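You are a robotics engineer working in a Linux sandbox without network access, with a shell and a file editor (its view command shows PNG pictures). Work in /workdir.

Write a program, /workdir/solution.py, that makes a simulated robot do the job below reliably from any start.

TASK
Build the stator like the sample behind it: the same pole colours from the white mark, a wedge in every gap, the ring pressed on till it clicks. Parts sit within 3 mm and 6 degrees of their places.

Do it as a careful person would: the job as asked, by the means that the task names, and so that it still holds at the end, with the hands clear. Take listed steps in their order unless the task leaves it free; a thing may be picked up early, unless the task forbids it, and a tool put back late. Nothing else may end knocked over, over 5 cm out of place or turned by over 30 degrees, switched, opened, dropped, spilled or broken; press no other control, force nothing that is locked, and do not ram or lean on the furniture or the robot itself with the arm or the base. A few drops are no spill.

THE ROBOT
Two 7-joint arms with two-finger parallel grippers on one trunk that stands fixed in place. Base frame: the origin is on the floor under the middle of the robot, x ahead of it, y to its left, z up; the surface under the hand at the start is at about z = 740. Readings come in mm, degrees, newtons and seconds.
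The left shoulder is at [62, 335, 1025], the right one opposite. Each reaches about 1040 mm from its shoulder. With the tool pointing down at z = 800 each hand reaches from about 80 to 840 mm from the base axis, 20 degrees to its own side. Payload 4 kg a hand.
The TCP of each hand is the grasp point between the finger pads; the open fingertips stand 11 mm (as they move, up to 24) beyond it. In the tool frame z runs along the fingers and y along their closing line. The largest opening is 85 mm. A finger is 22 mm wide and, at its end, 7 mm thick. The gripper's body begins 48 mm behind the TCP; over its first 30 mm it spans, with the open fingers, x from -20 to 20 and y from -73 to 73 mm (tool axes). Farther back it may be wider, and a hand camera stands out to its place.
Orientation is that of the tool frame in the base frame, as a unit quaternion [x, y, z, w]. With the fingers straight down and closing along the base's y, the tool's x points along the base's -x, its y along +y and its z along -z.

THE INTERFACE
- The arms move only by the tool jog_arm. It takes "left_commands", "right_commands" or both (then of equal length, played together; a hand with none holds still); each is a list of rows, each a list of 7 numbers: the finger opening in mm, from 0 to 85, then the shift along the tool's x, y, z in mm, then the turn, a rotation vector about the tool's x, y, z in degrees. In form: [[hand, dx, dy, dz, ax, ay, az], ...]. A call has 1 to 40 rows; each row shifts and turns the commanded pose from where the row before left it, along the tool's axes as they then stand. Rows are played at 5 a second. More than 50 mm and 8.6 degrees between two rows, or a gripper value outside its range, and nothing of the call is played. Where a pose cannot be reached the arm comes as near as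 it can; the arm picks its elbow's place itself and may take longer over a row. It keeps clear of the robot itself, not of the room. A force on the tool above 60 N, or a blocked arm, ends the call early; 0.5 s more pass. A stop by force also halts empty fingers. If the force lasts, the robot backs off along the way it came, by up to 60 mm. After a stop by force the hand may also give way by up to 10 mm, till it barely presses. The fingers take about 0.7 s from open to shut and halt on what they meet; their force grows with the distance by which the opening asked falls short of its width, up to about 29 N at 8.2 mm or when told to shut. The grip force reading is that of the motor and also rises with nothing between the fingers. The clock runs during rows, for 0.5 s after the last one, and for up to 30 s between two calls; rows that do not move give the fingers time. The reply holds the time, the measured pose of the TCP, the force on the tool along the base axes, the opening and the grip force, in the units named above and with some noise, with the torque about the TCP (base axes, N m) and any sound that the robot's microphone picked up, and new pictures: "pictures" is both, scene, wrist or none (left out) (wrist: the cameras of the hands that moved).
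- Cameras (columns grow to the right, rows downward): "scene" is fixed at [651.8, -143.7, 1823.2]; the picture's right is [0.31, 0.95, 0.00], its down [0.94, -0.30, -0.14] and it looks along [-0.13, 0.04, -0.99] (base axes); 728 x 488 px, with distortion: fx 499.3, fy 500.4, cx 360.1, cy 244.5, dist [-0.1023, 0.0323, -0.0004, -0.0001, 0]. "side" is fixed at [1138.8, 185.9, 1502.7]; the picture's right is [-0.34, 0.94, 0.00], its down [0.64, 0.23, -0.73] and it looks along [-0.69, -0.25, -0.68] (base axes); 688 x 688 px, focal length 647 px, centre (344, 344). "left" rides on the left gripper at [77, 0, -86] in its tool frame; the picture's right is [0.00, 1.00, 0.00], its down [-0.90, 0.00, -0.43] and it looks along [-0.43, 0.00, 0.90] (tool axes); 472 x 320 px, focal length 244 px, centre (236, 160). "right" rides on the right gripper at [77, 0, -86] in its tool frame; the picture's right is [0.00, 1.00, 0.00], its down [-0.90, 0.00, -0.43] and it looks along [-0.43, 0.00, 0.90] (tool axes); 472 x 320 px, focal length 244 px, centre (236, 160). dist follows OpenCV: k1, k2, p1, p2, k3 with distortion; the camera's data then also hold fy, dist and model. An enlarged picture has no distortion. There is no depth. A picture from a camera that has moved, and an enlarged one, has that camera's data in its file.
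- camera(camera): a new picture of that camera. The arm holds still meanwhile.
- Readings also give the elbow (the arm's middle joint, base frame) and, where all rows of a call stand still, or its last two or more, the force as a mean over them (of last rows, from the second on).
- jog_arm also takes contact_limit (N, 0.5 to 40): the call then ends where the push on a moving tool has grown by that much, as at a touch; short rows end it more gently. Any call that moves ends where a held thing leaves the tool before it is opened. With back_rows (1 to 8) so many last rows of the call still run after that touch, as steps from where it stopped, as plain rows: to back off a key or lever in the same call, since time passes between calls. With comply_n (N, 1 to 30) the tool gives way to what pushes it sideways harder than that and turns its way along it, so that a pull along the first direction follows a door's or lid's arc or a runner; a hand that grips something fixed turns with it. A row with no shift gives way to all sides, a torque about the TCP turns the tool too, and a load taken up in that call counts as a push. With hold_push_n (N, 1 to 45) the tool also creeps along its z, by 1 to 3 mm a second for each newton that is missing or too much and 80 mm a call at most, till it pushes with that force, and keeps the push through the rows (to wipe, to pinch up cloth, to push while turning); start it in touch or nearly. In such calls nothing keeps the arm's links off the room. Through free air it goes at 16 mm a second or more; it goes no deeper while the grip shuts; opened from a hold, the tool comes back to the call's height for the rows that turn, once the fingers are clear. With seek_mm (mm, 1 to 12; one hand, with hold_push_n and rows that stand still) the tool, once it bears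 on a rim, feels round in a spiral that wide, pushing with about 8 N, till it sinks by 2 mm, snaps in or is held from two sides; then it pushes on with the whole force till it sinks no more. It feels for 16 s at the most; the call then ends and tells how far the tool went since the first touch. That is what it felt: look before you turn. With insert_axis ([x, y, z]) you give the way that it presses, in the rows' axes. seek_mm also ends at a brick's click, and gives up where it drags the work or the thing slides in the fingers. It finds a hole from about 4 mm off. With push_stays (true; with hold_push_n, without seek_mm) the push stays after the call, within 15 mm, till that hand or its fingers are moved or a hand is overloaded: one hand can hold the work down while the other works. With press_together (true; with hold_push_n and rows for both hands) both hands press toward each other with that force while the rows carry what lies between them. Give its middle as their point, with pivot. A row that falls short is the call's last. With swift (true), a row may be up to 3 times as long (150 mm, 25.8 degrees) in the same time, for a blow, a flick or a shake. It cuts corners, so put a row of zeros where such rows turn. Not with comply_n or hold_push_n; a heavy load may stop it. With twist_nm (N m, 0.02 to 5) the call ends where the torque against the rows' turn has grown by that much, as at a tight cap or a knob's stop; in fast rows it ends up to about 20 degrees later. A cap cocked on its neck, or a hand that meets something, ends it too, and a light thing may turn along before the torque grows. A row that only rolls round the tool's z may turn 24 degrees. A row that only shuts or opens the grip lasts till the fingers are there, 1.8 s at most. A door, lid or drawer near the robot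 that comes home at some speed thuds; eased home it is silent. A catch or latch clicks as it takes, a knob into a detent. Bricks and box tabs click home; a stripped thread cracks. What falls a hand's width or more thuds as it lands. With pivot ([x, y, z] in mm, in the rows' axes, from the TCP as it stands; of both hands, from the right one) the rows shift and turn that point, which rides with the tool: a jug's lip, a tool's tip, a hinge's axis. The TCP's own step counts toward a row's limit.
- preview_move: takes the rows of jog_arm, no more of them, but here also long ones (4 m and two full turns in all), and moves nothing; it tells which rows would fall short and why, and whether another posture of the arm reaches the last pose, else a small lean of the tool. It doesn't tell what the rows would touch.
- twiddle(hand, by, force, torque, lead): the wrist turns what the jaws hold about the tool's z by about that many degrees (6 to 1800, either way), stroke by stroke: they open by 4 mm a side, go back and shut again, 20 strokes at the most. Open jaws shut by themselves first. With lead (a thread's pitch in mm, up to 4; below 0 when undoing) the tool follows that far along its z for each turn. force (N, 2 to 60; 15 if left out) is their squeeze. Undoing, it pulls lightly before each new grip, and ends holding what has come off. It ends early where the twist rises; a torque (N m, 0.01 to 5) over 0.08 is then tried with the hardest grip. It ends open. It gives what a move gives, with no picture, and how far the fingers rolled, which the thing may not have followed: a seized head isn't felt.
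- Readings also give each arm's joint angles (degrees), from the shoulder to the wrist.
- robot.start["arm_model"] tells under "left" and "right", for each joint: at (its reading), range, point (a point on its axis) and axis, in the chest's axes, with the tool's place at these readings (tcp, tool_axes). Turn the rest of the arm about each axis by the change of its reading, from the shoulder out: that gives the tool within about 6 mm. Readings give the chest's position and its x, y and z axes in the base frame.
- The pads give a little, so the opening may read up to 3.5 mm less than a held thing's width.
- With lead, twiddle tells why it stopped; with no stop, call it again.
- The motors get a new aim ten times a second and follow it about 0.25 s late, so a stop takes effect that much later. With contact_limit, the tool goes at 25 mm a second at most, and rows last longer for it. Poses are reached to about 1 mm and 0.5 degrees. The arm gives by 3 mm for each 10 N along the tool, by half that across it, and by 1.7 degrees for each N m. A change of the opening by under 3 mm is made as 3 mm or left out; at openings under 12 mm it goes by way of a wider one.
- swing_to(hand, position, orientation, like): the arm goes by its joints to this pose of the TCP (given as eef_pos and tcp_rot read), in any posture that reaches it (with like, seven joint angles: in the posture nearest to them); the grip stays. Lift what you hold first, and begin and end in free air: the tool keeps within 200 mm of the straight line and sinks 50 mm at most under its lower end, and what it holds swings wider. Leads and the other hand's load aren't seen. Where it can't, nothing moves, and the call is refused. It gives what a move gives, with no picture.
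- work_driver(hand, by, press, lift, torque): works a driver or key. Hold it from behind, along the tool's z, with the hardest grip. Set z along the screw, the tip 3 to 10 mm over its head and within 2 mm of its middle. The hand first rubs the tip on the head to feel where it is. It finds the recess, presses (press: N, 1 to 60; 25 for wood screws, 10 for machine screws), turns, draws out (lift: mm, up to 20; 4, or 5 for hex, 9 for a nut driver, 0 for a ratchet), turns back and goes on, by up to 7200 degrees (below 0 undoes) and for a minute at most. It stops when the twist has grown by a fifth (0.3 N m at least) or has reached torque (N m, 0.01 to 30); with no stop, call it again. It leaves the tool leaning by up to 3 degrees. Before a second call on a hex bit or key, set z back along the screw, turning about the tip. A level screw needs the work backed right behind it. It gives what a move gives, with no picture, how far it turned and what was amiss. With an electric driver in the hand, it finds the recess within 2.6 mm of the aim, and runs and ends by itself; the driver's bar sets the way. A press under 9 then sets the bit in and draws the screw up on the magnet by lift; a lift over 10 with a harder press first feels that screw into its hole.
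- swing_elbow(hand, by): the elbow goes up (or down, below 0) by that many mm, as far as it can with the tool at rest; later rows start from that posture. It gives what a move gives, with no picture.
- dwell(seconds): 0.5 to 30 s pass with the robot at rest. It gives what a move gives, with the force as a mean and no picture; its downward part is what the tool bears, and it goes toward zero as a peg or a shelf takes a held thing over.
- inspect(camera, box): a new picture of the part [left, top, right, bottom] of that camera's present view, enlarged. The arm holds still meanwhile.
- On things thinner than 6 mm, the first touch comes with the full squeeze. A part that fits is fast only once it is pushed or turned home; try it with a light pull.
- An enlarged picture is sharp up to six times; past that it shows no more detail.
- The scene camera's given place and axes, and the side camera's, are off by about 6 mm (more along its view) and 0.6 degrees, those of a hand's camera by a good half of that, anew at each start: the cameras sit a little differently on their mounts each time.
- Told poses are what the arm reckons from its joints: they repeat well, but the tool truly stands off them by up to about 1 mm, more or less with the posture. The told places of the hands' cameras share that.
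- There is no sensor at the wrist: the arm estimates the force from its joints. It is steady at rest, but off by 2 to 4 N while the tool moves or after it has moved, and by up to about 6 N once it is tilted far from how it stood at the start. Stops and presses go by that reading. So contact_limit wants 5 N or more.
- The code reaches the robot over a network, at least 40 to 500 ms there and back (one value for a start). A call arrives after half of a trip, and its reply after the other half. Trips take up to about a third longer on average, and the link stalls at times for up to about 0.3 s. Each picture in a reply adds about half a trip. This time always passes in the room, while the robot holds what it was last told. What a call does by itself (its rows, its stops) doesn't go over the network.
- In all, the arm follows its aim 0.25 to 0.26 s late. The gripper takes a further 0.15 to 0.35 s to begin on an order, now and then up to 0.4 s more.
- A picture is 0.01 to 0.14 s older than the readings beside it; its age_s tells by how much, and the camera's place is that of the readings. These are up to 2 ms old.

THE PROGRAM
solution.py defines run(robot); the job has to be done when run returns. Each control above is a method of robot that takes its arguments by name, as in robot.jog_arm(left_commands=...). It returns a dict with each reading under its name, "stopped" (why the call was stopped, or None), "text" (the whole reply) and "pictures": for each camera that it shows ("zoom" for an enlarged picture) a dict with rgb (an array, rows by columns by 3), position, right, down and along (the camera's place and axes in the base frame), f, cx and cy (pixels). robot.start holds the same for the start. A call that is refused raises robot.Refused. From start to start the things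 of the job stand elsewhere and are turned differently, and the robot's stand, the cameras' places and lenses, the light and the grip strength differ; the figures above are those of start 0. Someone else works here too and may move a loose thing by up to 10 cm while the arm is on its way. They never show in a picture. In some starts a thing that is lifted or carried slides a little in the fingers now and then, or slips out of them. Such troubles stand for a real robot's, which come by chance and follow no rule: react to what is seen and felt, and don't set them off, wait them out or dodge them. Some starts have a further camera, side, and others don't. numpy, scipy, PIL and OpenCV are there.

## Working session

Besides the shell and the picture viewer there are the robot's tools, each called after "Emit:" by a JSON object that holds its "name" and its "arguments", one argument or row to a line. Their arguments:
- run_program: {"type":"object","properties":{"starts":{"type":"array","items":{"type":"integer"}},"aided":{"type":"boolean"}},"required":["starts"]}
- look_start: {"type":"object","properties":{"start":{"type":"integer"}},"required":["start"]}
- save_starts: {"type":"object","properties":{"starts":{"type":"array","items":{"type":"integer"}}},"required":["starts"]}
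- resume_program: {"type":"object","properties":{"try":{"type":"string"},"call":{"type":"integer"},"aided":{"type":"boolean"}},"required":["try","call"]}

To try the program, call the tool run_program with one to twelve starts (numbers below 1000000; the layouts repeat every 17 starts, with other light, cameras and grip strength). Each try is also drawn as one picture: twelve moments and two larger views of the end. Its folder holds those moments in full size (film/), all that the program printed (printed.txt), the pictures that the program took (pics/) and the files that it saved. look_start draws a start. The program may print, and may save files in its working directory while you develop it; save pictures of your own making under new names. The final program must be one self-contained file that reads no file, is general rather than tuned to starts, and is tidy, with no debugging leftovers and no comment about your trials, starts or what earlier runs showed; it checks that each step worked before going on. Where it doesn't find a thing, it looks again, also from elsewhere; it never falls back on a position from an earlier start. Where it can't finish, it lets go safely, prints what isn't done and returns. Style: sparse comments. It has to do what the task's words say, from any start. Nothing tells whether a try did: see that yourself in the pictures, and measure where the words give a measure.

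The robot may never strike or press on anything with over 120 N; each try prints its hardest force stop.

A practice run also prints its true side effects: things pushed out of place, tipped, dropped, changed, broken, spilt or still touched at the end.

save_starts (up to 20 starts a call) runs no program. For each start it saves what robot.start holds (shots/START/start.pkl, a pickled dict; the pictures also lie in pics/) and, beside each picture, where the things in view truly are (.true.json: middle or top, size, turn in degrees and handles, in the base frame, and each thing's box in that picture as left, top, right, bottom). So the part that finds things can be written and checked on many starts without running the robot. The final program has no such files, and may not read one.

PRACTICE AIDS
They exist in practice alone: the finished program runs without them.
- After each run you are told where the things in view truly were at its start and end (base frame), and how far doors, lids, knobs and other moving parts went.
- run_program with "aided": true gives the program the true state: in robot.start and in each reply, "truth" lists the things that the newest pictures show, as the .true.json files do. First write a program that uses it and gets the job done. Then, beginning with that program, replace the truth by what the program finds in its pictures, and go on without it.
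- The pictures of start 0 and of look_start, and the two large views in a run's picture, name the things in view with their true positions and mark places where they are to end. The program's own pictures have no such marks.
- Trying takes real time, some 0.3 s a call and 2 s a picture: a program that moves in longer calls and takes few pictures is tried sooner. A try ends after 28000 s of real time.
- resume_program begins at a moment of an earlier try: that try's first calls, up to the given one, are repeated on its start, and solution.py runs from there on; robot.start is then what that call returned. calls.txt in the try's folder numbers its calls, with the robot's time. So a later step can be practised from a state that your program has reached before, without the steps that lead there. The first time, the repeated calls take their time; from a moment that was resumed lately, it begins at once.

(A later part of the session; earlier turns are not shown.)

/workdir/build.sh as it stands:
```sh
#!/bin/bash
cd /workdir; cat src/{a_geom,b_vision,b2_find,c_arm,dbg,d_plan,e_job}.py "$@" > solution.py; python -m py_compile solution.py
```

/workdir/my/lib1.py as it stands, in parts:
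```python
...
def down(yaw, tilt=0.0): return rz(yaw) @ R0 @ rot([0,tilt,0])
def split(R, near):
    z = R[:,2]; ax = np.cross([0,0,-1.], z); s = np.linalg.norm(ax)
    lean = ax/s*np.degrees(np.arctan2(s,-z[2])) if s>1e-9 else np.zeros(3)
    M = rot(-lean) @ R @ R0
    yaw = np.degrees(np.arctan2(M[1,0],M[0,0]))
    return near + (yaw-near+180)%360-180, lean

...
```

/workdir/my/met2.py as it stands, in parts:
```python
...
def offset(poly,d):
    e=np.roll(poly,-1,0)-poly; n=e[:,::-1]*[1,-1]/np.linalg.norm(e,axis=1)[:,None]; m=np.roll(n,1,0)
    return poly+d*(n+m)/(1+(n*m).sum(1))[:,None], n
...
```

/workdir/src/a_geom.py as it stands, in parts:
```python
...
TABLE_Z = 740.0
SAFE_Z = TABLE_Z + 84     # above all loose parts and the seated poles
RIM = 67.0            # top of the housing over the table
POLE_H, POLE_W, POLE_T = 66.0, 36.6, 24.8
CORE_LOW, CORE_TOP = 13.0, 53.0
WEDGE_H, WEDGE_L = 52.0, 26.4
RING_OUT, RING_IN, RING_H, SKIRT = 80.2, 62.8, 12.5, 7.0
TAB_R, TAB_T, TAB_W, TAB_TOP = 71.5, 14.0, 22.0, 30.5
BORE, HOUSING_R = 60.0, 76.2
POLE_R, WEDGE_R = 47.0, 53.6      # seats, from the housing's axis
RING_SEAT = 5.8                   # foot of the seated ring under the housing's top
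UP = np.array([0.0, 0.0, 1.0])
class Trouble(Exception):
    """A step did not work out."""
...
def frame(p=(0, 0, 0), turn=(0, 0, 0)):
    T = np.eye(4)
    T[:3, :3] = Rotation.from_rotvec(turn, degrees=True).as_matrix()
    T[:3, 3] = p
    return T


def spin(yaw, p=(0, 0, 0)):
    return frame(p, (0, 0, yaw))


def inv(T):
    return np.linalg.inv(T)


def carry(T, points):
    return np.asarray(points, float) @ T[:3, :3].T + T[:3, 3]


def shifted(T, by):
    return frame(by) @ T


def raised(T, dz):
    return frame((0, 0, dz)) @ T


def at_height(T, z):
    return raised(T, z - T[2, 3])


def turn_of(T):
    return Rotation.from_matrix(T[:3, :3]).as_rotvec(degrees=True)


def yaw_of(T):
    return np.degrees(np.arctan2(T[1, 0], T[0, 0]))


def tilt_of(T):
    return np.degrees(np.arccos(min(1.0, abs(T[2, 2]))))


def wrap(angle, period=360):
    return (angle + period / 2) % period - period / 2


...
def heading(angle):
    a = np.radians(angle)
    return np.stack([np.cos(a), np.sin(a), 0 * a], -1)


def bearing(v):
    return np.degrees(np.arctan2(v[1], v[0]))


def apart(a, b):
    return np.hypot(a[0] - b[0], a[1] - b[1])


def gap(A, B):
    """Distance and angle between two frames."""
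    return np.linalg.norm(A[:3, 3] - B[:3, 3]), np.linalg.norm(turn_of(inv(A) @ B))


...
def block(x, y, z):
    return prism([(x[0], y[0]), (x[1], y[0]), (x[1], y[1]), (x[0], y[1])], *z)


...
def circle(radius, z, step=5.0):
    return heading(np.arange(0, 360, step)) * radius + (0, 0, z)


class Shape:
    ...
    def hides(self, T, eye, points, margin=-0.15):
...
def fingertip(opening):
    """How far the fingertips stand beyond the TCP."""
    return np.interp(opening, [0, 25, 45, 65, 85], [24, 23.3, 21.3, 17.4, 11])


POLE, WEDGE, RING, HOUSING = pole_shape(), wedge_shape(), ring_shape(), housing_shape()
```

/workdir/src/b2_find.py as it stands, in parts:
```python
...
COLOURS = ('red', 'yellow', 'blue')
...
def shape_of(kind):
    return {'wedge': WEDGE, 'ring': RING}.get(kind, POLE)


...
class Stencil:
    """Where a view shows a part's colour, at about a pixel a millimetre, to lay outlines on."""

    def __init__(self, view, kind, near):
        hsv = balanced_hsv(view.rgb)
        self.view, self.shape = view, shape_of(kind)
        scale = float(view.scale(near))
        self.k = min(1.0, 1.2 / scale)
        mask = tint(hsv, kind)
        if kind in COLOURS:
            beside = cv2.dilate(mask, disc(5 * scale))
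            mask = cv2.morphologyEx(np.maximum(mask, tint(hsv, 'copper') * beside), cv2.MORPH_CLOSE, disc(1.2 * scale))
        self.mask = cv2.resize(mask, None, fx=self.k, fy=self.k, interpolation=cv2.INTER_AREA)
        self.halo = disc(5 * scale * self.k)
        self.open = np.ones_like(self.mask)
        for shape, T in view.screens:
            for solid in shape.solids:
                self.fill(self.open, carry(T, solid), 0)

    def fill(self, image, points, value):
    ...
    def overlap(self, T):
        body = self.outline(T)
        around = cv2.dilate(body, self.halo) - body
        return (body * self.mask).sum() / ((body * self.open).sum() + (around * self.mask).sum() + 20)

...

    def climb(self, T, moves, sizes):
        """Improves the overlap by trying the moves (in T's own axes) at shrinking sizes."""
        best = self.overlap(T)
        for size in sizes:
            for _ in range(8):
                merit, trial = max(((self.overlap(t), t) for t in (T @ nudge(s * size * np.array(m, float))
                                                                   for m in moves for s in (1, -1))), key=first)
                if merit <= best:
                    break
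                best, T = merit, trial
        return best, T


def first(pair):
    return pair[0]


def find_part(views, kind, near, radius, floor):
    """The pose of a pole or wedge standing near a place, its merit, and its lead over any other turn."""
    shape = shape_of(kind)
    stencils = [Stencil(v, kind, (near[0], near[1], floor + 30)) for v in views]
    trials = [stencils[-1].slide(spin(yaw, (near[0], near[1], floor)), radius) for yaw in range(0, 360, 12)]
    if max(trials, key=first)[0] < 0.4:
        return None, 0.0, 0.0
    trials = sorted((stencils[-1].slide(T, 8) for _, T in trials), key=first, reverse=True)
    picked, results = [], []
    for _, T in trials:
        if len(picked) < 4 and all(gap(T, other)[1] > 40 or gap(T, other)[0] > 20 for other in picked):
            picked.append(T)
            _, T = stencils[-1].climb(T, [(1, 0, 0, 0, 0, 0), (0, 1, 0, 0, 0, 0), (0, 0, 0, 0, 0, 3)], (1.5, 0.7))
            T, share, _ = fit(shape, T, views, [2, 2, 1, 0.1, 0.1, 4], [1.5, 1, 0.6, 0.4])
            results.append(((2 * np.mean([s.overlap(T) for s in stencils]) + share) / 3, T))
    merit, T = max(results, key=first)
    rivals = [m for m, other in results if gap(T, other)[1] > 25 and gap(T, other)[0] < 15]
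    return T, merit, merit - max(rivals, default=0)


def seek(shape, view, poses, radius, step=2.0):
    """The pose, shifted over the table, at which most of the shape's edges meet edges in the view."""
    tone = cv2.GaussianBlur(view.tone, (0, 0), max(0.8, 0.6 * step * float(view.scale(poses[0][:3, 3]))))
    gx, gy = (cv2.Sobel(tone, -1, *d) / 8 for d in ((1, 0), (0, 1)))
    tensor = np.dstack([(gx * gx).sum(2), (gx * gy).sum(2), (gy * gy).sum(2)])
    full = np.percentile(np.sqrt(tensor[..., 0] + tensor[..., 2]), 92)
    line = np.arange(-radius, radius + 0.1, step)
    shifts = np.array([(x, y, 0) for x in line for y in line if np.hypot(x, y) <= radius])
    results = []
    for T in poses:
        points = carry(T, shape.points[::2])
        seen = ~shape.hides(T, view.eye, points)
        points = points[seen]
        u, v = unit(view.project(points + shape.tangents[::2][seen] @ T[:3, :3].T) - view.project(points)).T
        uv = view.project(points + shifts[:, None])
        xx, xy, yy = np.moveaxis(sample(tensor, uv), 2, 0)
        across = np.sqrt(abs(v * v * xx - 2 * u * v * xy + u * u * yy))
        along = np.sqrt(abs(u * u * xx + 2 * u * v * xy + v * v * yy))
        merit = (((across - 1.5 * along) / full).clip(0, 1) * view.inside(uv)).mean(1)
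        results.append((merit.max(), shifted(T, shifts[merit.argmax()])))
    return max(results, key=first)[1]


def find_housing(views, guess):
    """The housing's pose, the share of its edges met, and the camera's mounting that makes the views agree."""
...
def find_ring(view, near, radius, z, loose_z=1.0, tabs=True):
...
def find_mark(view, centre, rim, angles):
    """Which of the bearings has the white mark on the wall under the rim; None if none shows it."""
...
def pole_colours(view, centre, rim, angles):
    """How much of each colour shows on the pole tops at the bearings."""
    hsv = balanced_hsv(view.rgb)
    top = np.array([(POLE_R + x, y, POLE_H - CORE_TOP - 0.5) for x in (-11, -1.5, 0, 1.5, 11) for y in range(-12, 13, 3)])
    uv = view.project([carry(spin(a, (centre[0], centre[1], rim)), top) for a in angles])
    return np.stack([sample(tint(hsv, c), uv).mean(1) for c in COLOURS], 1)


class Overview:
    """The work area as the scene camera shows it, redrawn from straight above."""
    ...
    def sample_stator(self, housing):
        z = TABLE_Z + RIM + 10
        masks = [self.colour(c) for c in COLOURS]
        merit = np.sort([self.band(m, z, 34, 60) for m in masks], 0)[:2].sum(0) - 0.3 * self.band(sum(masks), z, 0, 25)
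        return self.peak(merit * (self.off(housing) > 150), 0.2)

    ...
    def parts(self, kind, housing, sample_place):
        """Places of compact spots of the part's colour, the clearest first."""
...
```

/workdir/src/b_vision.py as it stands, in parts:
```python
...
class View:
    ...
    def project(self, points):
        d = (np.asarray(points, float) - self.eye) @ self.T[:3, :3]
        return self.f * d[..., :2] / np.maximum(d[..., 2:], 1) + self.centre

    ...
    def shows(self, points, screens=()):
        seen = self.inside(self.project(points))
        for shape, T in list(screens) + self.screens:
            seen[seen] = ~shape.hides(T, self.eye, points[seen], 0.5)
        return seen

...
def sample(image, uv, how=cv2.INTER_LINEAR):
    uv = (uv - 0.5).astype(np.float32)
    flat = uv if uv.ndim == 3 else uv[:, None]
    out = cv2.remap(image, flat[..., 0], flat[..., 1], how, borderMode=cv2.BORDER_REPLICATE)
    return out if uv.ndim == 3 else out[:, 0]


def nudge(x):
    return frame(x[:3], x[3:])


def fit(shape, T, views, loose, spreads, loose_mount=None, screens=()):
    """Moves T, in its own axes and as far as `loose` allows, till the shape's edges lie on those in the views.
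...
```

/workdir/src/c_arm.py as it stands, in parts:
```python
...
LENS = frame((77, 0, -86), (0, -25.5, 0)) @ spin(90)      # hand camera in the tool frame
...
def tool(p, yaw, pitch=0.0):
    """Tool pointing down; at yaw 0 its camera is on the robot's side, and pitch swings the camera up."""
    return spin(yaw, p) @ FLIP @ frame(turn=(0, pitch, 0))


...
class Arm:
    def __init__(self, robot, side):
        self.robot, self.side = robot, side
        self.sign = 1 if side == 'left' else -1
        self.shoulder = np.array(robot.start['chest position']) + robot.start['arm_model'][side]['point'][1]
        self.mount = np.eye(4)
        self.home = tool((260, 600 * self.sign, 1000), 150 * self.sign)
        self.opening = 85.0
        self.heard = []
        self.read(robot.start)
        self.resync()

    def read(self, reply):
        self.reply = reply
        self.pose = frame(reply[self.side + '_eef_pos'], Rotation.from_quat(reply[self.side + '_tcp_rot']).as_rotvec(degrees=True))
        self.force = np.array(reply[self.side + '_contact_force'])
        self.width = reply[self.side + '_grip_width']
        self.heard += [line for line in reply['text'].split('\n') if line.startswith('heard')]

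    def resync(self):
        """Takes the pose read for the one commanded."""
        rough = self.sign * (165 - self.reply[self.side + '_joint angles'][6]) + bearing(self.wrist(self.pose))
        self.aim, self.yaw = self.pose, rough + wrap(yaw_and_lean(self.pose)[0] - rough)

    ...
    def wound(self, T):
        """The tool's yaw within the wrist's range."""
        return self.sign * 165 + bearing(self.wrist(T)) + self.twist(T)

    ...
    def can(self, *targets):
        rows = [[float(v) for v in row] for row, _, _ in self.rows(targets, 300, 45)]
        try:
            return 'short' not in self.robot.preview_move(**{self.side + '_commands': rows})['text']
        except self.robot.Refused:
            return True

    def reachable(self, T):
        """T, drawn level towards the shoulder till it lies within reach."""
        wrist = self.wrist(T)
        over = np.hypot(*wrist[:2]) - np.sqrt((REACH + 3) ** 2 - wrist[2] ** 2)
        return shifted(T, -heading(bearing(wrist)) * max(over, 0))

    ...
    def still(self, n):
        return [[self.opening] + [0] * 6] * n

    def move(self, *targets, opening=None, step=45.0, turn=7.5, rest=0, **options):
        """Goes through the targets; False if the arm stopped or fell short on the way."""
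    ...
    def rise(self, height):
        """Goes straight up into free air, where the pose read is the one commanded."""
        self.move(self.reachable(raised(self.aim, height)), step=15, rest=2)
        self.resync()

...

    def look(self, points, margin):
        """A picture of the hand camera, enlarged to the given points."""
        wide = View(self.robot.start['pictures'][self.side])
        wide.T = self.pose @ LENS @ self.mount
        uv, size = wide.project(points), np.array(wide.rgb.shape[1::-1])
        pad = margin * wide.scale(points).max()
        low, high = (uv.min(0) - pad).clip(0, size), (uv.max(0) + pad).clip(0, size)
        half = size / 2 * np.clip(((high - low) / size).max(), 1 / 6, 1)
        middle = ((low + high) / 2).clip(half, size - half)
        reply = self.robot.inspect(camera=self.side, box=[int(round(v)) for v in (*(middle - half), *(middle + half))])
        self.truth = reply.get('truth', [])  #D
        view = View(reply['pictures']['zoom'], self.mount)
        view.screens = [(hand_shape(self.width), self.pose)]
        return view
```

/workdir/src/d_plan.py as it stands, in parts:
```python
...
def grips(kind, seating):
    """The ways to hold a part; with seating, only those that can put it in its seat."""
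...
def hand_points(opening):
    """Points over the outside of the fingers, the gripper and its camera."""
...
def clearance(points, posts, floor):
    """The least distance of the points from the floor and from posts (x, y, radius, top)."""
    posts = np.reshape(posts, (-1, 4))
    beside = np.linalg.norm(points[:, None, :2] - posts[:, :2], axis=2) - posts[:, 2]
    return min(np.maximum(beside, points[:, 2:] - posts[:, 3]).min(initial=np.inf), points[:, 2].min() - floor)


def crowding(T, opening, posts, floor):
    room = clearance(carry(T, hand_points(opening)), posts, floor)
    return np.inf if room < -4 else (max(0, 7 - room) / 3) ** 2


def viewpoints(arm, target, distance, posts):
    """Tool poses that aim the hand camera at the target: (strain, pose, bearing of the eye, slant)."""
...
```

Emit:
{"name": "resume_program", "arguments": {
  "try": "014_start14",
  "call": 112
}}

```text
start 14: the program ran to its end; ended at 296 s after 26 calls; force stops 0; side effects: pole is still touched; picture: runs/016_start14/film.png
truly, at the start (base frame, mm): red pole middle [712.0, 163.0, 773.0], turned -51.0 degrees; coil wedge middle [515.0, -314.0, 766.0], turned -58.0 degrees; yellow pole middle [499.0, -15.0, 773.0], turned 24.0 degrees; coil wedge middle [508.0, -393.0, 766.0], turned -20.0 degrees; blue pole middle [500.0, 153.0, 773.0], turned -162.0 degrees; coil wedge middle [597.0, -500.0, 766.0], turned 167.0 degrees; red pole middle [666.0, 228.0, 773.0], turned 102.0 degrees; coil wedge middle [649.0, -322.0, 766.0], turned -106.0 degrees; yellow pole middle [602.0, 75.0, 773.0], turned -55.0 degrees; coil wedge middle [565.0, -351.0, 766.0], turned 116.0 degrees; blue pole middle [530.0, 63.0, 773.0], turned -174.0 degrees; coil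 wedge middle [673.0, -407.0, 766.0], turned 76.0 degrees; locking ring middle [849.0, -299.0, 756.0], turned -44.0 degrees
truly, at the end (base frame, mm): red pole middle [256.0, 599.0, 951.0], turned -120.0 degrees; coil wedge middle [515.0, -314.0, 766.0], turned -58.0 degrees; yellow pole middle [631.0, -161.0, 787.0], turned -119.0 degrees; coil wedge middle [508.0, -393.0, 766.0], turned -20.0 degrees; blue pole middle [500.0, 153.0, 773.0], turned -162.0 degrees; coil wedge middle [597.0, -500.0, 766.0], turned 167.0 degrees; red pole middle [702.0, -120.0, 787.0], turned 0.0 degrees; coil wedge middle [649.0, -322.0, 766.0], turned -106.0 degrees; yellow pole middle [679.0, -79.0, 787.0], turned 60.0 degrees; coil wedge middle [565.0, -351.0, 766.0], turned 116.0 degrees; blue pole middle [679.0, -162.0, 787.0], turned -60.0 degrees; coil wedge middle [673.0, -407.0, 766.0], turned 76.0 degrees; locking ring middle [849.0, -299.0, 756.0], turned -44.0 degrees
left [ 604. -115. 1000.] base [-1.32  0.7  -0.19] tool [-0.7, 1.32, 0.14, -0.1, -0.02, 0.09] track [-0.2, 0.7, 32.5, 0.32, 3.08, 0.16]
left [ 500.  300. 1000.] base [-1.55  0.45 -0.01] tool [-1.57, 0.38, 0.01, 0.02, 0.06, 0.12] track [0.19, 0.12, -0.6, 0.22, -0.06, -0.34]
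left [ 500.  300. 1000.] base [-1.29  0.47  0.14] tool [0.23, 1.35, -0.14, -0.07, 0.05, -0.0] track [-0.31, 0.06, -0.6, -0.04, -0.16, -0.1]
left [ 750.  300. 1000.] base [-1.7  -0.05 -0.26] tool [-1.07, -1.33, 0.25, 0.07, 0.11, -0.02] track [-5.44, -9.22, 0.2, -0.13, 0.45, 7.13]
left [ 500.  600. 1000.] base [-1.69  0.02 -0.04] tool [-1.69, -0.03, 0.04, 0.09, 0.04, 0.0] track [-1.1, -0.1, 0.7, -0.34, -0.23, -0.23]
left [ 600.  300. 1000.] base [-1.42  0.44 -0.18] tool [-1.32, -0.44, -0.55, 0.01, -0.02, 0.12] track [-0.39, 0.5, -0.92, -0.27, -0.2, -0.31]
left [ 260.  600. 1000.] base [-1.85  0.32 -0.16] tool [-1.76, 0.65, 0.15, -0.05, -0.01, 0.0] track [-0.7, 1.79, 0.8, -0.16, 0.28, -0.09]
right [ 500. -300. 1000.] base [-0.95  0.08 -1.32] tool [-0.78, -0.55, 1.32, 0.05, 0.05, 0.06] track [0.05, -0.89, -0.5, -0.11, -0.03, -0.02]
right [ 500. -300. 1000.] base [-0.83  0.25 -1.23] tool [0.63, -0.59, 1.23, 0.02, 0.05, 0.0] track [0.41, -0.11, -0.9, -0.06, -0.1, -0.25]
right [ 750. -300. 1000.] base [-0.86  0.62 -1.14] tool [-1.02, 0.33, 1.13, 0.03, -0.13, 0.12] track [-5.88, 9.19, 1.0, 0.13, 0.45, -6.36]
right [ 500. -600. 1000.] base [-0.83  0.32 -1.06] tool [-0.83, -0.32, 1.06, -0.0, 0.04, 0.04] track [-1.3, -0.8, 1.3, 0.34, 0.0, 0.11]
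right [ 600. -300. 1000.] base [-1.    0.34 -1.23] tool [-1.48, -0.33, 0.57, 0.04, -0.02, 0.04] track [0.15, -0.8, -1.07, 0.13, -0.09, 0.39]
right [ 260. -600. 1000.] base [-1.13 -0.02 -1.25] tool [-1.0, -0.53, 1.25, 0.05, -0.04, -0.08] track [0.34, -2.0, 1.3, 0.41, 0.23, 0.45]
```

```bash
cd /workdir && python - <<'EOF'
import re
def sub(path, old, new):
    s=open(path).read(); assert s.count(old)==1, (path, old, s.count(old)); open(path,'w').write(s.replace(old,new))

# camera placed by the tool's reading
sub('src/c_arm.py', """        self.truth = reply.get('truth', [])  #D
        view = View(reply['pictures']['zoom'], self.mount)
""", """        self.truth = reply.get('truth', [])  #D
        view = View(reply['pictures']['zoom'])
        view.told = shifted(view.told, (self.pose - view.told @ inv(LENS))[:3, 3])     # tied to the tool's own reading
        view.T = view.told @ self.mount
""")
sub('src/c_arm.py', """        self.heard = []
""", """        self.heard = []
        self.load = None
""")

# stencil: ignore look-alikes, climb about a pivot
sub('src/b2_find.py', "def __init__(self, view, kind, near):", "def __init__(self, view, kind, near, alike=()):")
sub('src/b2_find.py', """        for shape, T in view.screens:
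            for solid in shape.solids:
                self.fill(self.open, carry(T, solid), 0)
""", """        for shape, T in view.screens + [(self.shape, T) for T in alike]:
            for solid in shape.solids:
                self.fill(self.open, carry(T, solid), 0)
        self.mask *= self.open
""")
sub('src/b2_find.py', '''    def climb(self, T, moves, sizes):
        """Improves the overlap by trying the moves (in T's own axes) at shrinking sizes."""
        best = self.overlap(T)
        for size in sizes:
            for _ in range(8):
                merit, trial = max(((self.overlap(t), t) for t in (T @ nudge(s * size * np.array(m, float))
                                                                   for m in moves for s in (1, -1))), key=first)
''', '''    def climb(self, T, axes, moves, sizes):
        """Improves the overlap by trying the moves, given in the frame `axes`, at shrinking sizes."""
        best = self.overlap(T)
        for size in sizes:
            steps = [axes @ nudge(s * size * np.array(m, float)) @ inv(axes) for m in moves for s in (1, -1)]
            for _ in range(8):
                merit, trial = max(((self.overlap(step @ T), step @ T) for step in steps), key=first)
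''')
sub('src/b2_find.py', "stencils[-1].climb(T, [(1, 0, 0, 0, 0, 0)", "stencils[-1].climb(T, frame(T[:3, 3]), [(1, 0, 0, 0, 0, 0)")
sub('src/b2_find.py', '''def seek(shape''', '''def find_held(view, kind, P, hand, alike):
    """The pose of a part that the hand took at P and that may have slid since, and its merit."""
    shape = shape_of(kind)
    stencil = None if kind == 'ring' else Stencil(view, kind, P[:3, 3], alike)
    slides = [(1, 0, 0, 0, 0, 0), (0, 0.5, 0, 0, 0, 0), (0, 0, 1, 0, 0, 0), (0, 0, 0, 0.5, 0, 0), (0, 0, 0, 0, 1, 0),
              (1, 0, 0, 0, -1, 0), (1, 0, -1, 0, 0, 0), (0, 0, 0, 0, 0, 0.5)]
    pads = hand @ frame((0, 0, 15))

    def refined(T, climb):
        if climb and stencil:
            T = stencil.climb(T, pads, slides, (3, 1.5, 0.7))[1]
        elif climb:
            T = fit(shape, T, [view], [5] * 6, [6, 4, 3])[0]
        T, share, _ = fit(shape, T, [view], [2] * 6, [2, 1.2, 0.8, 0.5, 0.35])
        return (share + 2 * stencil.overlap(T)) / 3 if stencil else share, T

    results = [refined(P, False)]
    if results[0][0] < 0.88:
        results += [refined(P, True)]
    if max(results, key=first)[0] < (0.8 if stencil else 0.6):
        results += [refined(pads @ frame((x, 0, z), (0, turn, 0)) @ inv(pads) @ P, True)
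                    for x, z, turn in [(0, 0, -20), (0, 0, -10), (0, 0, 10), (0, 0, 20), (-7, 0, 0), (7, 0, 0), (0, 6, 0)]]
    print('    held', [(round(m, 2), show(inv(P) @ T)) for m, T in results])  #D
    merit, T = max(results, key=first)
    return (results[0][1], merit) if results[0][0] > merit - 0.02 else (T, merit)


def seek(shape''')
EOF
cat > src/dbg.py <<'EOF'


DBG = [0]
out = print
def print(*a):
    with open('log.txt', 'a') as f: out(*a, file=f)
def draw(view, items, name):
    im = cv2.resize(view.rgb[:, :, ::-1], None, fx=2, fy=2, interpolation=cv2.INTER_CUBIC)
    for shape, T in items:
        P = carry(T, shape.points)
        seen = view.shows(P, [i for i in items if i[1] is not T]) & ~shape.hides(T, view.eye, P)
        for u in view.project(P[seen]) * 2 - .5:
            cv2.circle(im, tuple((u * 8).astype(int).tolist()), 7, (255, 0, 255) if shape is WEDGE else (0, 255, 0), -1, cv2.LINE_AA, 3)
    DBG[0] += 1
    cv2.imwrite(f'd{DBG[0]:03d}_{name}.jpg', im)
    import pickle; pickle.dump((view.rgb, view.f, view.centre, view.told, view.T, [T for _, T in view.screens], [T for _, T in items]), open(f'd{DBG[0]:03d}_{name}.pkl', 'wb'))
    print('      ->', DBG[0], name)
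def show(T): return np.r_[T[:3, 3], turn_of(T)].round(2).tolist()
def said(A): return [l for l in A.reply['text'].split('\n') if not any(k in l for k in ('eef_pos','tcp_rot','contact_force','moment','grip_','joint ang','elbow','chest','time_s','allow a turn','mean force','truth'))]
def error(arm, kind, P):
    T = [t for t in getattr(arm, 'truth', []) if kind in t['name']]
    if not T: return ''
    c = carry(P, (0, 0, {'wedge': 26, 'ring': 15.5}.get(kind, 33)))
    t = min(T, key=lambda t: np.linalg.norm(t['centre'] - c))
    return 'ERR %s %.0f tilt %s' % ((c - t['centre']).round(1).tolist(), wrap(yaw_of(P) - t['yaw']), t.get('tilt'))
EOF
cat > src/e_job.py <<'EOF'


# ---------------------------------------------------------------- the job

class Load:
    """A part in a hand: its pose in the tool frame, and where it can be stood down."""

    def __init__(self, kind, grip, hold, stand):
        self.kind, self.shape, self.grip, self.hold, self.stand = kind, shape_of(kind), grip, hold, stand


class Job:
    def __init__(self, robot):
        self.robot = robot
        self.arms = [Arm(robot, 'left'), Arm(robot, 'right')]
        self.busy = list(self.arms)       # arms that are not parked
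        self.housing = {}                 # its frame as each arm reckons it, x towards the mark
        self.centre = None
        self.sample = None
        self.offset = np.zeros(2)         # from the scene camera's places to the hands'
        self.floor = TABLE_Z
        self.loose = []                   # (kind, place) on the table
        self.failed = []                  # (kind, place) where a part could not be taken
        self.spots = []                   # places where something was seen to stand
        self.todo = None                  # (kind, seat in the housing's frame)
        self.seated = []
        self.locked = False

    # ---- getting about

    def posts(self, skip=None):
        posts = [(*self.centre[:2, 3], 80, self.floor + RIM + 13), (*self.centre[:2, 3], 125, self.floor + 18)] if self.centre is not None else []
        if self.sample is not None:
            posts += [(*self.sample, 88, self.floor + 93)]
            posts += [(*(self.sample + heading(a)[:2] * 115), 42, self.floor + 165) for a in range(-75, 76, 15)]
        for kind, place in self.loose:
            if place is not skip:
                posts += [(*place, *{'wedge': (15, self.floor + WEDGE_H), 'ring': (80, self.floor + TAB_TOP)}.get(kind, (23, self.floor + POLE_H)))]
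        return posts

    def travel(self, arm, T, opening=None, rest=2):
        """Goes up, across and down to T, with hand and load above everything on the table."""
        if arm not in self.busy:
            self.busy.append(arm)
        points = np.vstack([hand_points(arm.width), carry(arm.load.hold, arm.load.shape.corners)]) if arm.load else hand_points(85)
        posts, low = self.posts(), min(T[2, 3], arm.aim[2, 3])
        for z in np.arange(low, low + 300, 12):
            way = [arm.reachable(at_height(pose, max(z, pose[2, 3]))) for pose in (arm.aim, T)]
            poses = [pose for _, pose, _ in arm.rows(way[1:], 25, 10, way[0])]
            if all(clearance(carry(pose, points), posts, SAFE_Z) > 8 for pose in poses + way[:1]):
                break
        if gap(way[0], arm.aim)[0] > 3 and opening not in (None, arm.opening):
            self.must(arm, arm.move(way[0], step=30))
        self.must(arm, arm.move(*way, T, opening=opening, step=32 if arm.load else 45, turn=6.5 if arm.load else 8, rest=rest))
        if rest and gap(arm.pose, T)[0] > 2.5:
            print('   off', show(inv(T) @ arm.pose))  #D
            arm.resync()
            self.must(arm, arm.move(T, step=15, rest=rest))

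    def must(self, arm, went):
        self.check_load(arm)
        if not went:
            print('   stop', said(arm))  #D
            raise Trouble('the %s arm stopped on its way' % arm.side)

    def check_load(self, arm):
        if arm.load and arm.width < arm.load.grip.width - 5:
            print('   lost', said(arm), arm.width, show(arm.pose), arm.reply['time_s'], arm.heard)  #D
            kind, arm.load = arm.load.kind, None
            raise Trouble('the %s slipped out of the fingers' % name(kind))

    def park(self, arm):
        self.travel(arm, arm.home, rest=0)
        self.busy.remove(arm)

    def view_from(self, arms, target, distance, side=None, slant=30, twist=None):
        """Takes the hand camera that suits best to a view of the target; returns its arm."""
        options = []
        for arm in arms:
            for cost, T, eye_side, eye_slant in viewpoints(arm, np.array(target, float), distance, self.posts()):
                cost = 0.3 * cost + (0 if slant is None else (eye_slant - slant) / 8) ** 2
                cost += (0 if side is None else wrap(eye_side - side) / 20) ** 2
                cost += abs(arm.wound(T) - arm.yaw) / 200 if twist is None else ((arm.twist(T) - twist) / 15) ** 2
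                options.append((cost, arm, T))
        for _, arm, T in sorted(options, key=first)[:12]:
            self.clear_for(arm)
            if arm.can(T):
                self.travel(arm, T, opening=85)
                return arm
        raise Trouble('no hand camera can be brought to look at %d, %d' % (target[0], target[1]))

    def clear_for(self, arm):
        for other in self.busy[:]:
            if other is not arm:
                self.park(other)

    def built(self, H):
        return [(shape_of(kind), H @ seat) for kind, seat in self.seated]

    # ---- looking

    def survey(self):
        """Finds the housing, the sample and the loose parts from above."""
        self.clear_for(None)
        seen = Overview(self.robot.camera(camera='scene')['pictures']['scene'])
        housing = seen.housing() if self.centre is None else seek(HOUSING, seen.view, [self.centre], 36)
        if housing is None:
            raise Trouble('the housing is not to be seen')
        if self.centre is None:
            self.centre = housing
        if self.todo is None:
            self.offset = (self.centre - housing)[:2, 3]
        here = self.centre[:2, 3] - self.offset
        sample_place = seen.sample_stator(here)
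        if sample_place is None:
            raise Trouble('the sample is not to be seen')
        self.sample = sample_place + self.offset
        self.loose = [(kind, p + self.offset) for kind in COLOURS + ('wedge',) for p in seen.parts(kind, here, sample_place)]
        ring = seen.ring([here, sample_place])
        self.loose += [('ring', ring + self.offset)] if ring is not None else []
        print('survey', self.offset.round(), self.sample.round(), [(k[0], *p.round().astype(int).tolist()) for k, p in self.loose])  #D

    def calibrate(self, arm):
        """Measures the housing from several sides, and with it how the hand camera sits."""
        rim, views = carry(self.centre, circle(HOUSING_R, 0)), []
        for twists in ((120, 40, -40, -120), (-80, 0, 80)):
            for twist in twists:
                self.view_from([arm], self.centre[:3, 3], 225, slant=None, twist=twist * -arm.sign)
                views.append(arm.look(rim, 40))
            for view in views:
                view.T = view.told
            T, share, mount = find_housing(views, self.centre)
            print(arm.side, 'housing', show(T), round(share, 2), 'mount', show(mount))  #D
            if share > 0.6:
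                draw(views[0], [(HOUSING, T)], 'cal')  #D
                arm.mount, self.housing[arm] = mount, T
                self.centre, self.floor = T, T[2, 3] - RIM
                return
        raise Trouble('the housing could not be measured')

    def find_housing_mark(self):
        for side in (180, 120, 240, 60, 300, 0):
            arm = self.view_from(self.arms, self.centre[:3, 3] - 15 * UP, 250, side, 48)
            H = self.housing[arm]
            view = arm.look(carry(H, circle(HOUSING_R, -15)), 20)
            angle = find_mark(view, H[:2, 3], H[2, 3], yaw_of(H) + np.arange(0, 360, 60))
            print('mark', angle); draw(view, [(HOUSING, H)], 'mark')  #D
            if angle is not None:
                self.housing = {a: T @ spin(angle - yaw_of(H)) for a, T in self.housing.items()}
                return
        raise Trouble("the housing's white mark was not found")

    def read_sample(self):
        """The sample's pole colours, anticlockwise from its white mark."""
        rim = self.floor + RIM
        for side in (180, 135, 225, 160, 200, 90, 270):
            arm = self.view_from(self.arms, (*self.sample, rim - 10), 290, side, 43)
            view = arm.look(circle(RING_OUT, rim - 10) + (*self.sample, 0), 45)
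            ring, share = find_ring(view, self.sample, 40, rim - RING_SEAT, tabs=False)
            mark = find_mark(view, ring[:2, 3], rim, np.arange(0, 360, 1.0))
            print('sample', show(ring), round(share, 2), mark); draw(view, [(RING, ring)], 'sample')  #D
            if share > 0.4 and mark is not None:
                amounts = pole_colours(view, ring[:2, 3], rim, mark + np.arange(0, 360, 60))
                print(amounts.astype(float).round(2).tolist())  #D
                second, most = np.sort(amounts, 1)[:, 1:].T
                if (most > 0.2).all() and (most > 2 * second).all():
                    return [COLOURS[i] for i in amounts.argmax(1)]
            self.survey()
        raise Trouble('the sample could not be read')

    def locate(self, arm, kind, place):
        """The pose of the part that stands near the place, from a look of the hand camera."""
        target = np.array([*place, self.floor + (10 if kind == 'ring' else 32)])
        if kind == 'ring':
            self.view_from([arm], target, 250, slant=28)
            view = arm.look(circle(RING_OUT, 0) + target, 35)
            P, merit = find_ring(view, place, 30, self.floor)
            print('  locate ring', show(P), round(merit, 2), error(arm, kind, P)); draw(view, [(RING, P)], 'ring')  #D
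            return P if merit > 0.5 else None
        views, side = [], None
        for _ in range(3):
            self.view_from([arm], target, 200, side, 38)
            views.append(arm.look(target + block((-25, 25), (-25, 25), (-32, 34)), 18))
            P, merit, lead = find_part(views, kind, place, 22, self.floor)
            print('  locate', kind, P is not None and show(P), round(merit, 2), round(lead, 2), P is not None and error(arm, kind, P)); draw(views[-1], [(shape_of(kind), P)] * (P is not None), 'find')  #D
            if merit < 0.55:
                return None
            if merit > 0.7 and lead > 0.04:
                return P
            place, side = P[:2, 3], bearing(views[-1].eye - target) + 100
        return P if merit > 0.65 else None

    # ---- handling

    def plan(self, arm, kind, P, goals, place, seating):
        """The best grip that takes the part from P to one of the goals, and that goal; None if there is none."""
        around = self.posts(place)
        there = [p for p in around if not seating or apart(p, goals[0][:2, 3]) > 70]
        options = []
        for grip in grips(kind, seating):
            T = P @ grip.T
            cost = grip.cost + (arm.strain(T) + arm.strain(raised(T, 95))) / 2
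            if cost < np.inf:
                cost += crowding(T, grip.opening, around, self.floor)
                for goal in goals:
                    end = goal @ grip.T
                    strain = (arm.strain(end) + arm.strain(raised(end, 85))) / 2
                    if cost + strain < np.inf:
                        options.append((cost + strain + crowding(end, grip.opening, there, self.floor), grip, goal))
        for cost, grip, goal in sorted(options, key=first)[:10]:
            if cost < np.inf and arm.can(raised(P @ grip.T, 95), P @ grip.T, raised(P @ grip.T, 95), raised(goal @ grip.T, 85), goal @ grip.T):
                print('  plan', round(cost, 1), 'w', grip.width, 'tilt', round(tilt_of(grip.T)), 'twist', round(arm.twist(P @ grip.T)), round(arm.twist(goal @ grip.T)))  #D
                return grip, goal
            print('  plan refused', round(cost, 1), round(arm.twist(P @ grip.T)), round(arm.twist(goal @ grip.T)))  #D
        return None

    def pick(self, arm, kind, P, grip):
        shape = shape_of(kind)
        self.travel(arm, raised(P @ grip.T, 42), opening=grip.opening)
        view = arm.look(carry(P, shape.corners), 15)
        P, share, _ = fit(shape, P, [view], [2, 2, 0.7, 0.1, 0.1, 3], [2, 1.2, 0.8, 0.5, 0.4])
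        cover = 1.0 if kind == 'ring' else Stencil(view, kind, P[:3, 3]).overlap(P)
        print('  hover', show(P), round(share, 2), round(cover, 2), error(arm, kind, P)); draw(view, [(shape, P)], 'hover')  #D
        if share < 0.45 or cover < 0.65:
            raise Trouble('the %s is no longer where it was seen' % name(kind))
        T = P @ grip.T
        self.must(arm, arm.move(raised(T, 28), T, step=8, contact_limit=8, rest=1))
        width = arm.grip(0, 4)
        print('  grip', width, arm.force, show(inv(T) @ arm.pose), arm.reply['time_s'])  #D
        if abs(width - grip.width) > 3.5:
            arm.grip(grip.opening)
            raise Trouble('the grip on the %s is not right' % name(kind))
        arm.load = Load(kind, grip, inv(arm.pose) @ P, P)

    def measure(self, arm):
        """Finds how the load sits in the hand; returns the housing's pose in the same picture."""
        load, H = arm.load, self.housing[arm]
        P = arm.pose @ load.hold
        view = arm.look(carry(P, load.shape.corners), 28)
        P, merit = find_held(view, load.kind, P, arm.pose, [H @ seat for kind, seat in self.seated if kind == load.kind])
        screens = [(load.shape, P)] + self.built(H)
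        seen, share, _ = fit(HOUSING, H, [view], [1, 1, 0.7, 0.1, 0.1, 0.3], [1, 0.6, 0.4], screens=screens)
        print('  measure', show(inv(arm.pose @ load.hold) @ P), round(merit, 2), 'H', show(inv(H) @ seen), round(share, 2), arm.width, arm.force, error(arm, load.kind, P)); draw(view, [(HOUSING, seen)] + screens, 'held')  #D
        if merit < (0.4 if load.kind == 'ring' else 0.65):
            raise Trouble('it is unclear how the %s sits in the fingers' % name(load.kind))
        load.hold = inv(arm.pose) @ P
        return seen if share > 0.6 else H

    def insert(self, arm, seat):
        """Lowers the load into its seat as far as the fingers can go, and lets go."""
        load = arm.load
        inward, over = {'wedge': (0.3, 15.5), 'ring': (0, 1)}.get(load.kind, (0.4, 2))
        for limit, x, y in ((15, 0, 0), (20, 0, 0), (20, 0.9, 1), (20, 0.9, -1), (20, -0.8, 0)):
            for _ in range(3):
                self.travel(arm, at_height(self.housing[arm] @ seat, SAFE_Z + 10) @ inv(load.hold))
                before, H = load.hold, self.measure(arm)
                if max(gap(before, load.hold)) < 4:
                    break
            goal = H @ seat @ frame((x - inward, y, 0))
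            lowest = carry(goal @ inv(load.hold), hand_points(arm.width))[:, 2].min()
            stop = max(2, H[2, 3] + over - lowest)
            went = arm.move(at_height(goal, SAFE_Z + 2) @ inv(load.hold), raised(goal, stop) @ inv(load.hold), step=5, contact_limit=limit, rest=1)
            print('  down', went, round(stop, 1), show(inv(goal) @ arm.pose @ load.hold), arm.force, arm.width, '' if went else said(arm))  #D
            self.check_load(arm)
            if (arm.pose @ load.hold)[2, 3] - goal[2, 3] < stop + (2.5 if load.kind == 'ring' else 6):
                arm.release(load.grip.width + 10)
                return
        raise Trouble('the %s does not go in' % name(load.kind))

    def standing_out(self, arm, kind, seat):
        """How far the part stands over its seat; None if it is not there."""
        shape, H = shape_of(kind), self.housing[arm]
        view = arm.look(carry(H @ seat, shape.corners), 15)
        screens = [(HOUSING, H)] + self.built(H)
        results = []
        for height in range(0, 37, 4):
            P, share, _ = fit(shape, raised(H @ seat, height), [view], [0.7, 0.7, 3, 1, 1, 1], [2, 1.2, 0.8, 0.5], screens=screens)
            results.append((share, P))
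            if share > 0.8:
                break
        share, P = max(results, key=first)
        print('  seated', show(inv(H @ seat) @ P), round(share, 2), len(results), error(arm, kind, P), said(arm)); draw(view, [(shape, P)] + screens, 'seated')  #D
        return (P - H @ seat)[2, 3] if share > 0.45 else None

    def press_poses(self, arm):
        """Poses for the shut fingers on the ring's tab on the arm's side, the best first."""
        H = self.housing[arm]
        outward = H[:3, 1] * np.sign(H[1, 1]) * arm.sign
        tab = H[:3, 3] + outward * TAB_R + UP * (TAB_TOP - RING_SEAT)
        options = []
        for direction in (bearing(outward), bearing(arm.shoulder - tab)):
            for lean in range(0, 31, 6):
                for yaw in range(-30, 31, 15):
                    T = frame(tab, heading(direction + 90) * lean) @ tool((0, 0, 0), bearing(-outward) + yaw)
                    T = raised(T @ frame((0, 0, -fingertip(0))), 7 * np.sin(np.radians(lean)))
                    room = ((carry(T, hand_points(0)) - H[:3, 3]) @ outward).min()
                    options.append((arm.strain(raised(T, 30)) + (max(0, 35 - room) / 5) ** 2, T))
        return [T for cost, T in sorted(options, key=first)[:8] if cost < np.inf]

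    def press(self):
        """Presses both tabs of the ring at once; True if it clicked."""
        for arm in self.arms[::-1]:
            T = next((T for T in self.press_poses(arm) if arm.can(raised(T, 30), raised(T, -3))), None)
            if T is None:
                raise Trouble('the %s hand cannot reach the ring' % arm.side)
            print('  press', arm.side, round(tilt_of(T)), round(arm.twist(T)))  #D
            self.travel(arm, raised(T, 16), opening=0)
        for arm in self.arms:
            arm.move(raised(arm.aim, -13), step=3, contact_limit=8)
            print('  touch', arm.side, arm.pose[:3, 3], arm.force)  #D
        for push in (22, 35):
            reply = self.robot.jog_arm(**{a.side + '_commands': a.still(10) for a in self.arms}, hold_push_n=push)
            for arm in self.arms:
                arm.read(reply)
                print('  push', push, arm.side, arm.pose[:3, 3], arm.force, said(arm))  #D
            if self.clicked():
                break
        rows = {a.side + '_commands': [[0.0, *(a.pose[2, :3] * 8), 0, 0, 0]] * 8 + a.still(2) for a in self.arms}
        reply = self.robot.jog_arm(**rows)
        for arm in self.arms:
            arm.read(reply)
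            arm.resync()
        return self.clicked()

    def clicked(self):
        return any('snap' in sound or 'click' in sound for arm in self.arms for sound in arm.heard)

    def free_spots(self, skip):
        """Upright poses on the bare table, among the things seen on it, that suit both arms."""
        hull = cv2.convexHull(np.float32(self.spots))
        posts, found = self.posts(skip), []
        for x in np.arange(-200, 200, 20.0) + self.centre[0, 3]:
            for y in np.arange(-400, 400, 20.0) + self.centre[1, 3]:
                room = clearance(np.array([[x, y, self.floor + 5]]), posts, -np.inf)
                if room > 35 and cv2.pointPolygonTest(hull, (x, y), True) > -5:
                    far = max(apart((x, y), a.shoulder) for a in self.arms)
                    found.append((max(far, 620) - 2 * min(room, 70), (x, y, self.floor)))
        return [spin(yaw, p) for _, p in sorted(found, key=first)[:1] for yaw in range(0, 360, 30)]

    def set_down(self, arm):
        load, goal = arm.load, arm.load.stand
        self.travel(arm, at_height(goal, SAFE_Z + 10) @ inv(load.hold))
        P = arm.pose @ load.hold
        P, merit = find_held(arm.look(carry(P, load.shape.corners), 28), load.kind, P, arm.pose, [])
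        if merit > 0.6:
            load.hold = inv(arm.pose) @ P
        self.must(arm, arm.move(raised(goal, 20) @ inv(load.hold), step=20))
        arm.move(raised(goal, -3) @ inv(load.hold), step=3, contact_limit=6, rest=1)
        print('  set down', show(inv(goal) @ arm.pose @ load.hold), arm.force, round(merit, 2))  #D
        arm.release(load.grip.opening)
        self.loose.insert(0, (load.kind, goal[:2, 3]))

    def choose(self, kind, seat):
        """The arm and the loose part that suit the seat best."""
        options, missing = [], sum(k == kind for k, _ in self.todo)
        for rank, place in enumerate(p for k, p in self.loose if k == kind):
            doubt = 50 * (rank >= missing) + 40 * sum(k == kind and apart(p, place) < 15 for k, p in self.failed)
            for arm in self.arms:
                at_seat = min(arm.strain(raised(self.housing[arm] @ seat, 60) @ g.T) for g in grips(kind, True))
                far = apart(place, arm.shoulder)
                options.append((min(at_seat, 30) + (max(0, far - 640) / 30) ** 2 + far / 1000 + doubt, (arm, place)))
        if not options:
            raise Trouble('no %s is to be seen' % name(kind))
        return min(options, key=first)[1]

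    def fill(self, kind):
        """Brings a part to one of the open seats of its kind, or to where the other arm can take it over."""
        seats = [seat for k, seat in self.todo if k == kind]
        arm, place = self.choose(kind, seats[0])
        print(kind, 'to', round(yaw_of(seats[0])), 'by', arm.side, 'from', place.round(), 't', arm.reply['time_s'])  #D
        self.failed.append((kind, place))
        P = self.locate(arm, kind, place)
        if P is None:
            raise Trouble('the %s is not where it was seen' % name(kind))
        self.spots.append(P[:2, 3])
        for seat in seats + [None]:
            goals = self.free_spots(place) if seat is None else [self.housing[arm] @ seat @ spin(a) for a in (0, 180)[:1 + (kind == 'ring')]]
            way = self.plan(arm, kind, P, goals, place, seat is not None)
            if way:
                break
        else:
            raise Trouble('the %s cannot be gripped' % name(kind))
        grip, goal = way
        self.pick(arm, kind, P, grip)
        self.failed.pop()
        self.loose = [item for item in self.loose if item[1] is not place]
        if seat is None:
            arm.load.stand = goal
            self.set_down(arm)
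            return
        self.insert(arm, inv(self.housing[arm]) @ goal)
        if self.standing_out(arm, kind, inv(self.housing[arm]) @ goal) is None:
            out('NOT SEATED', kind)  #D
        self.seated.append((kind, seat))
        self.todo = [item for item in self.todo if item[1] is not seat]

    def recover(self):
        """Stands down what a hand holds and takes both hands out of the way."""
        for arm in self.arms:
            if arm.load:
                self.set_down(arm)
        self.clear_for(None)

    def build(self):
        self.survey()
        for arm in self.arms:
            self.calibrate(arm)
        self.survey()
        self.spots = [p for kind, p in self.loose if kind in COLOURS] + list(carry(self.centre, circle(120, 0, 45))[:, :2])
        self.find_housing_mark()
        colours = self.read_sample()
        print(colours)  #D
        self.todo = [(c, spin(60 * k) @ frame((POLE_R, 0, -CORE_TOP))) for k, c in enumerate(colours)]
        self.todo.sort(key=lambda item: -apart((self.housing[self.arms[0]] @ item[1])[:2, 3], self.arms[0].shoulder))
        self.todo += [('wedge', spin(60 * k + 30) @ frame((WEDGE_R, 0, -CORE_TOP))) for k in range(6)]
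        self.todo += [('ring', spin(90, (0, 0, -RING_SEAT)))]
        self.assemble()

    def assemble(self):
        tries = 0
        while self.todo:
            self.dump()  #D
            left = len(self.todo)
            try:
                self.fill(self.todo[0][0])
            except Trouble as trouble:
                print('TROUBLE', trouble, [(a.width, a.heard) for a in self.arms]); out(trouble, self.arms[0].reply['time_s'], self.arms[1].reply['time_s'])  #D
                self.recover()
                self.survey()
            tries = 0 if len(self.todo) < left else tries + 1
            if tries > 4:
                raise Trouble('the %s could not be fitted' % name(self.todo[0][0]))
        print('heard', [a.heard for a in self.arms])  #D
        for arm in self.arms:
            arm.heard = []
        self.locked = self.press()
        out('CLICK', self.locked)  #D
    def dump(self):  #D
        import pickle; pickle.dump(dict({k: getattr(self, k) for k in ('floor', 'offset', 'seated', 'todo', 'sample', 'loose', 'spots', 'centre')}, housing={a.side: self.housing[a] for a in self.arms}, mount={a.side: a.mount for a in self.arms}), open('state%d.pkl' % len(self.seated), 'wb'))  #D


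def name(kind):
    return kind + ' pole' if kind in COLOURS else kind


def run(robot):
    job = Job(robot)
    try:
        job.build()
    except Trouble as trouble:
        out('STOPPED', trouble)  #D
    job.recover()
EOF
python - <<'EOF'
p='/workdir/src/c_arm.py'
s=open(p).read()
s=s.replace('''    def look(self''','''    def release(self, opening):
        self.load = None
        self.grip(opening)
        self.rise(30)

    def look(self''')
open(p,'w').write(s)
EOF
cat > src/x_resume.py <<'EOF'


def resumed(robot, folder, n, seated):
    import pickle
    first_reply = pickle.load(open(f'/workdir/shots/{n}/start.pkl', 'rb'))
    for k in ('arm_model', 'pictures'):
        if not robot.start.get(k): robot.start[k] = first_reply[k]
    st = pickle.load(open(f'/workdir/runs/{folder}/state{seated}.pkl', 'rb'))
    job = Job(robot)
    mount, housing = st.pop('mount'), st.pop('housing')
    for a in job.arms:
        a.mount = mount[a.side]; job.housing[a] = housing[a.side]
    job.__dict__.update(st)
    return job
EOF
./build.sh
```

```text
(no output)
```

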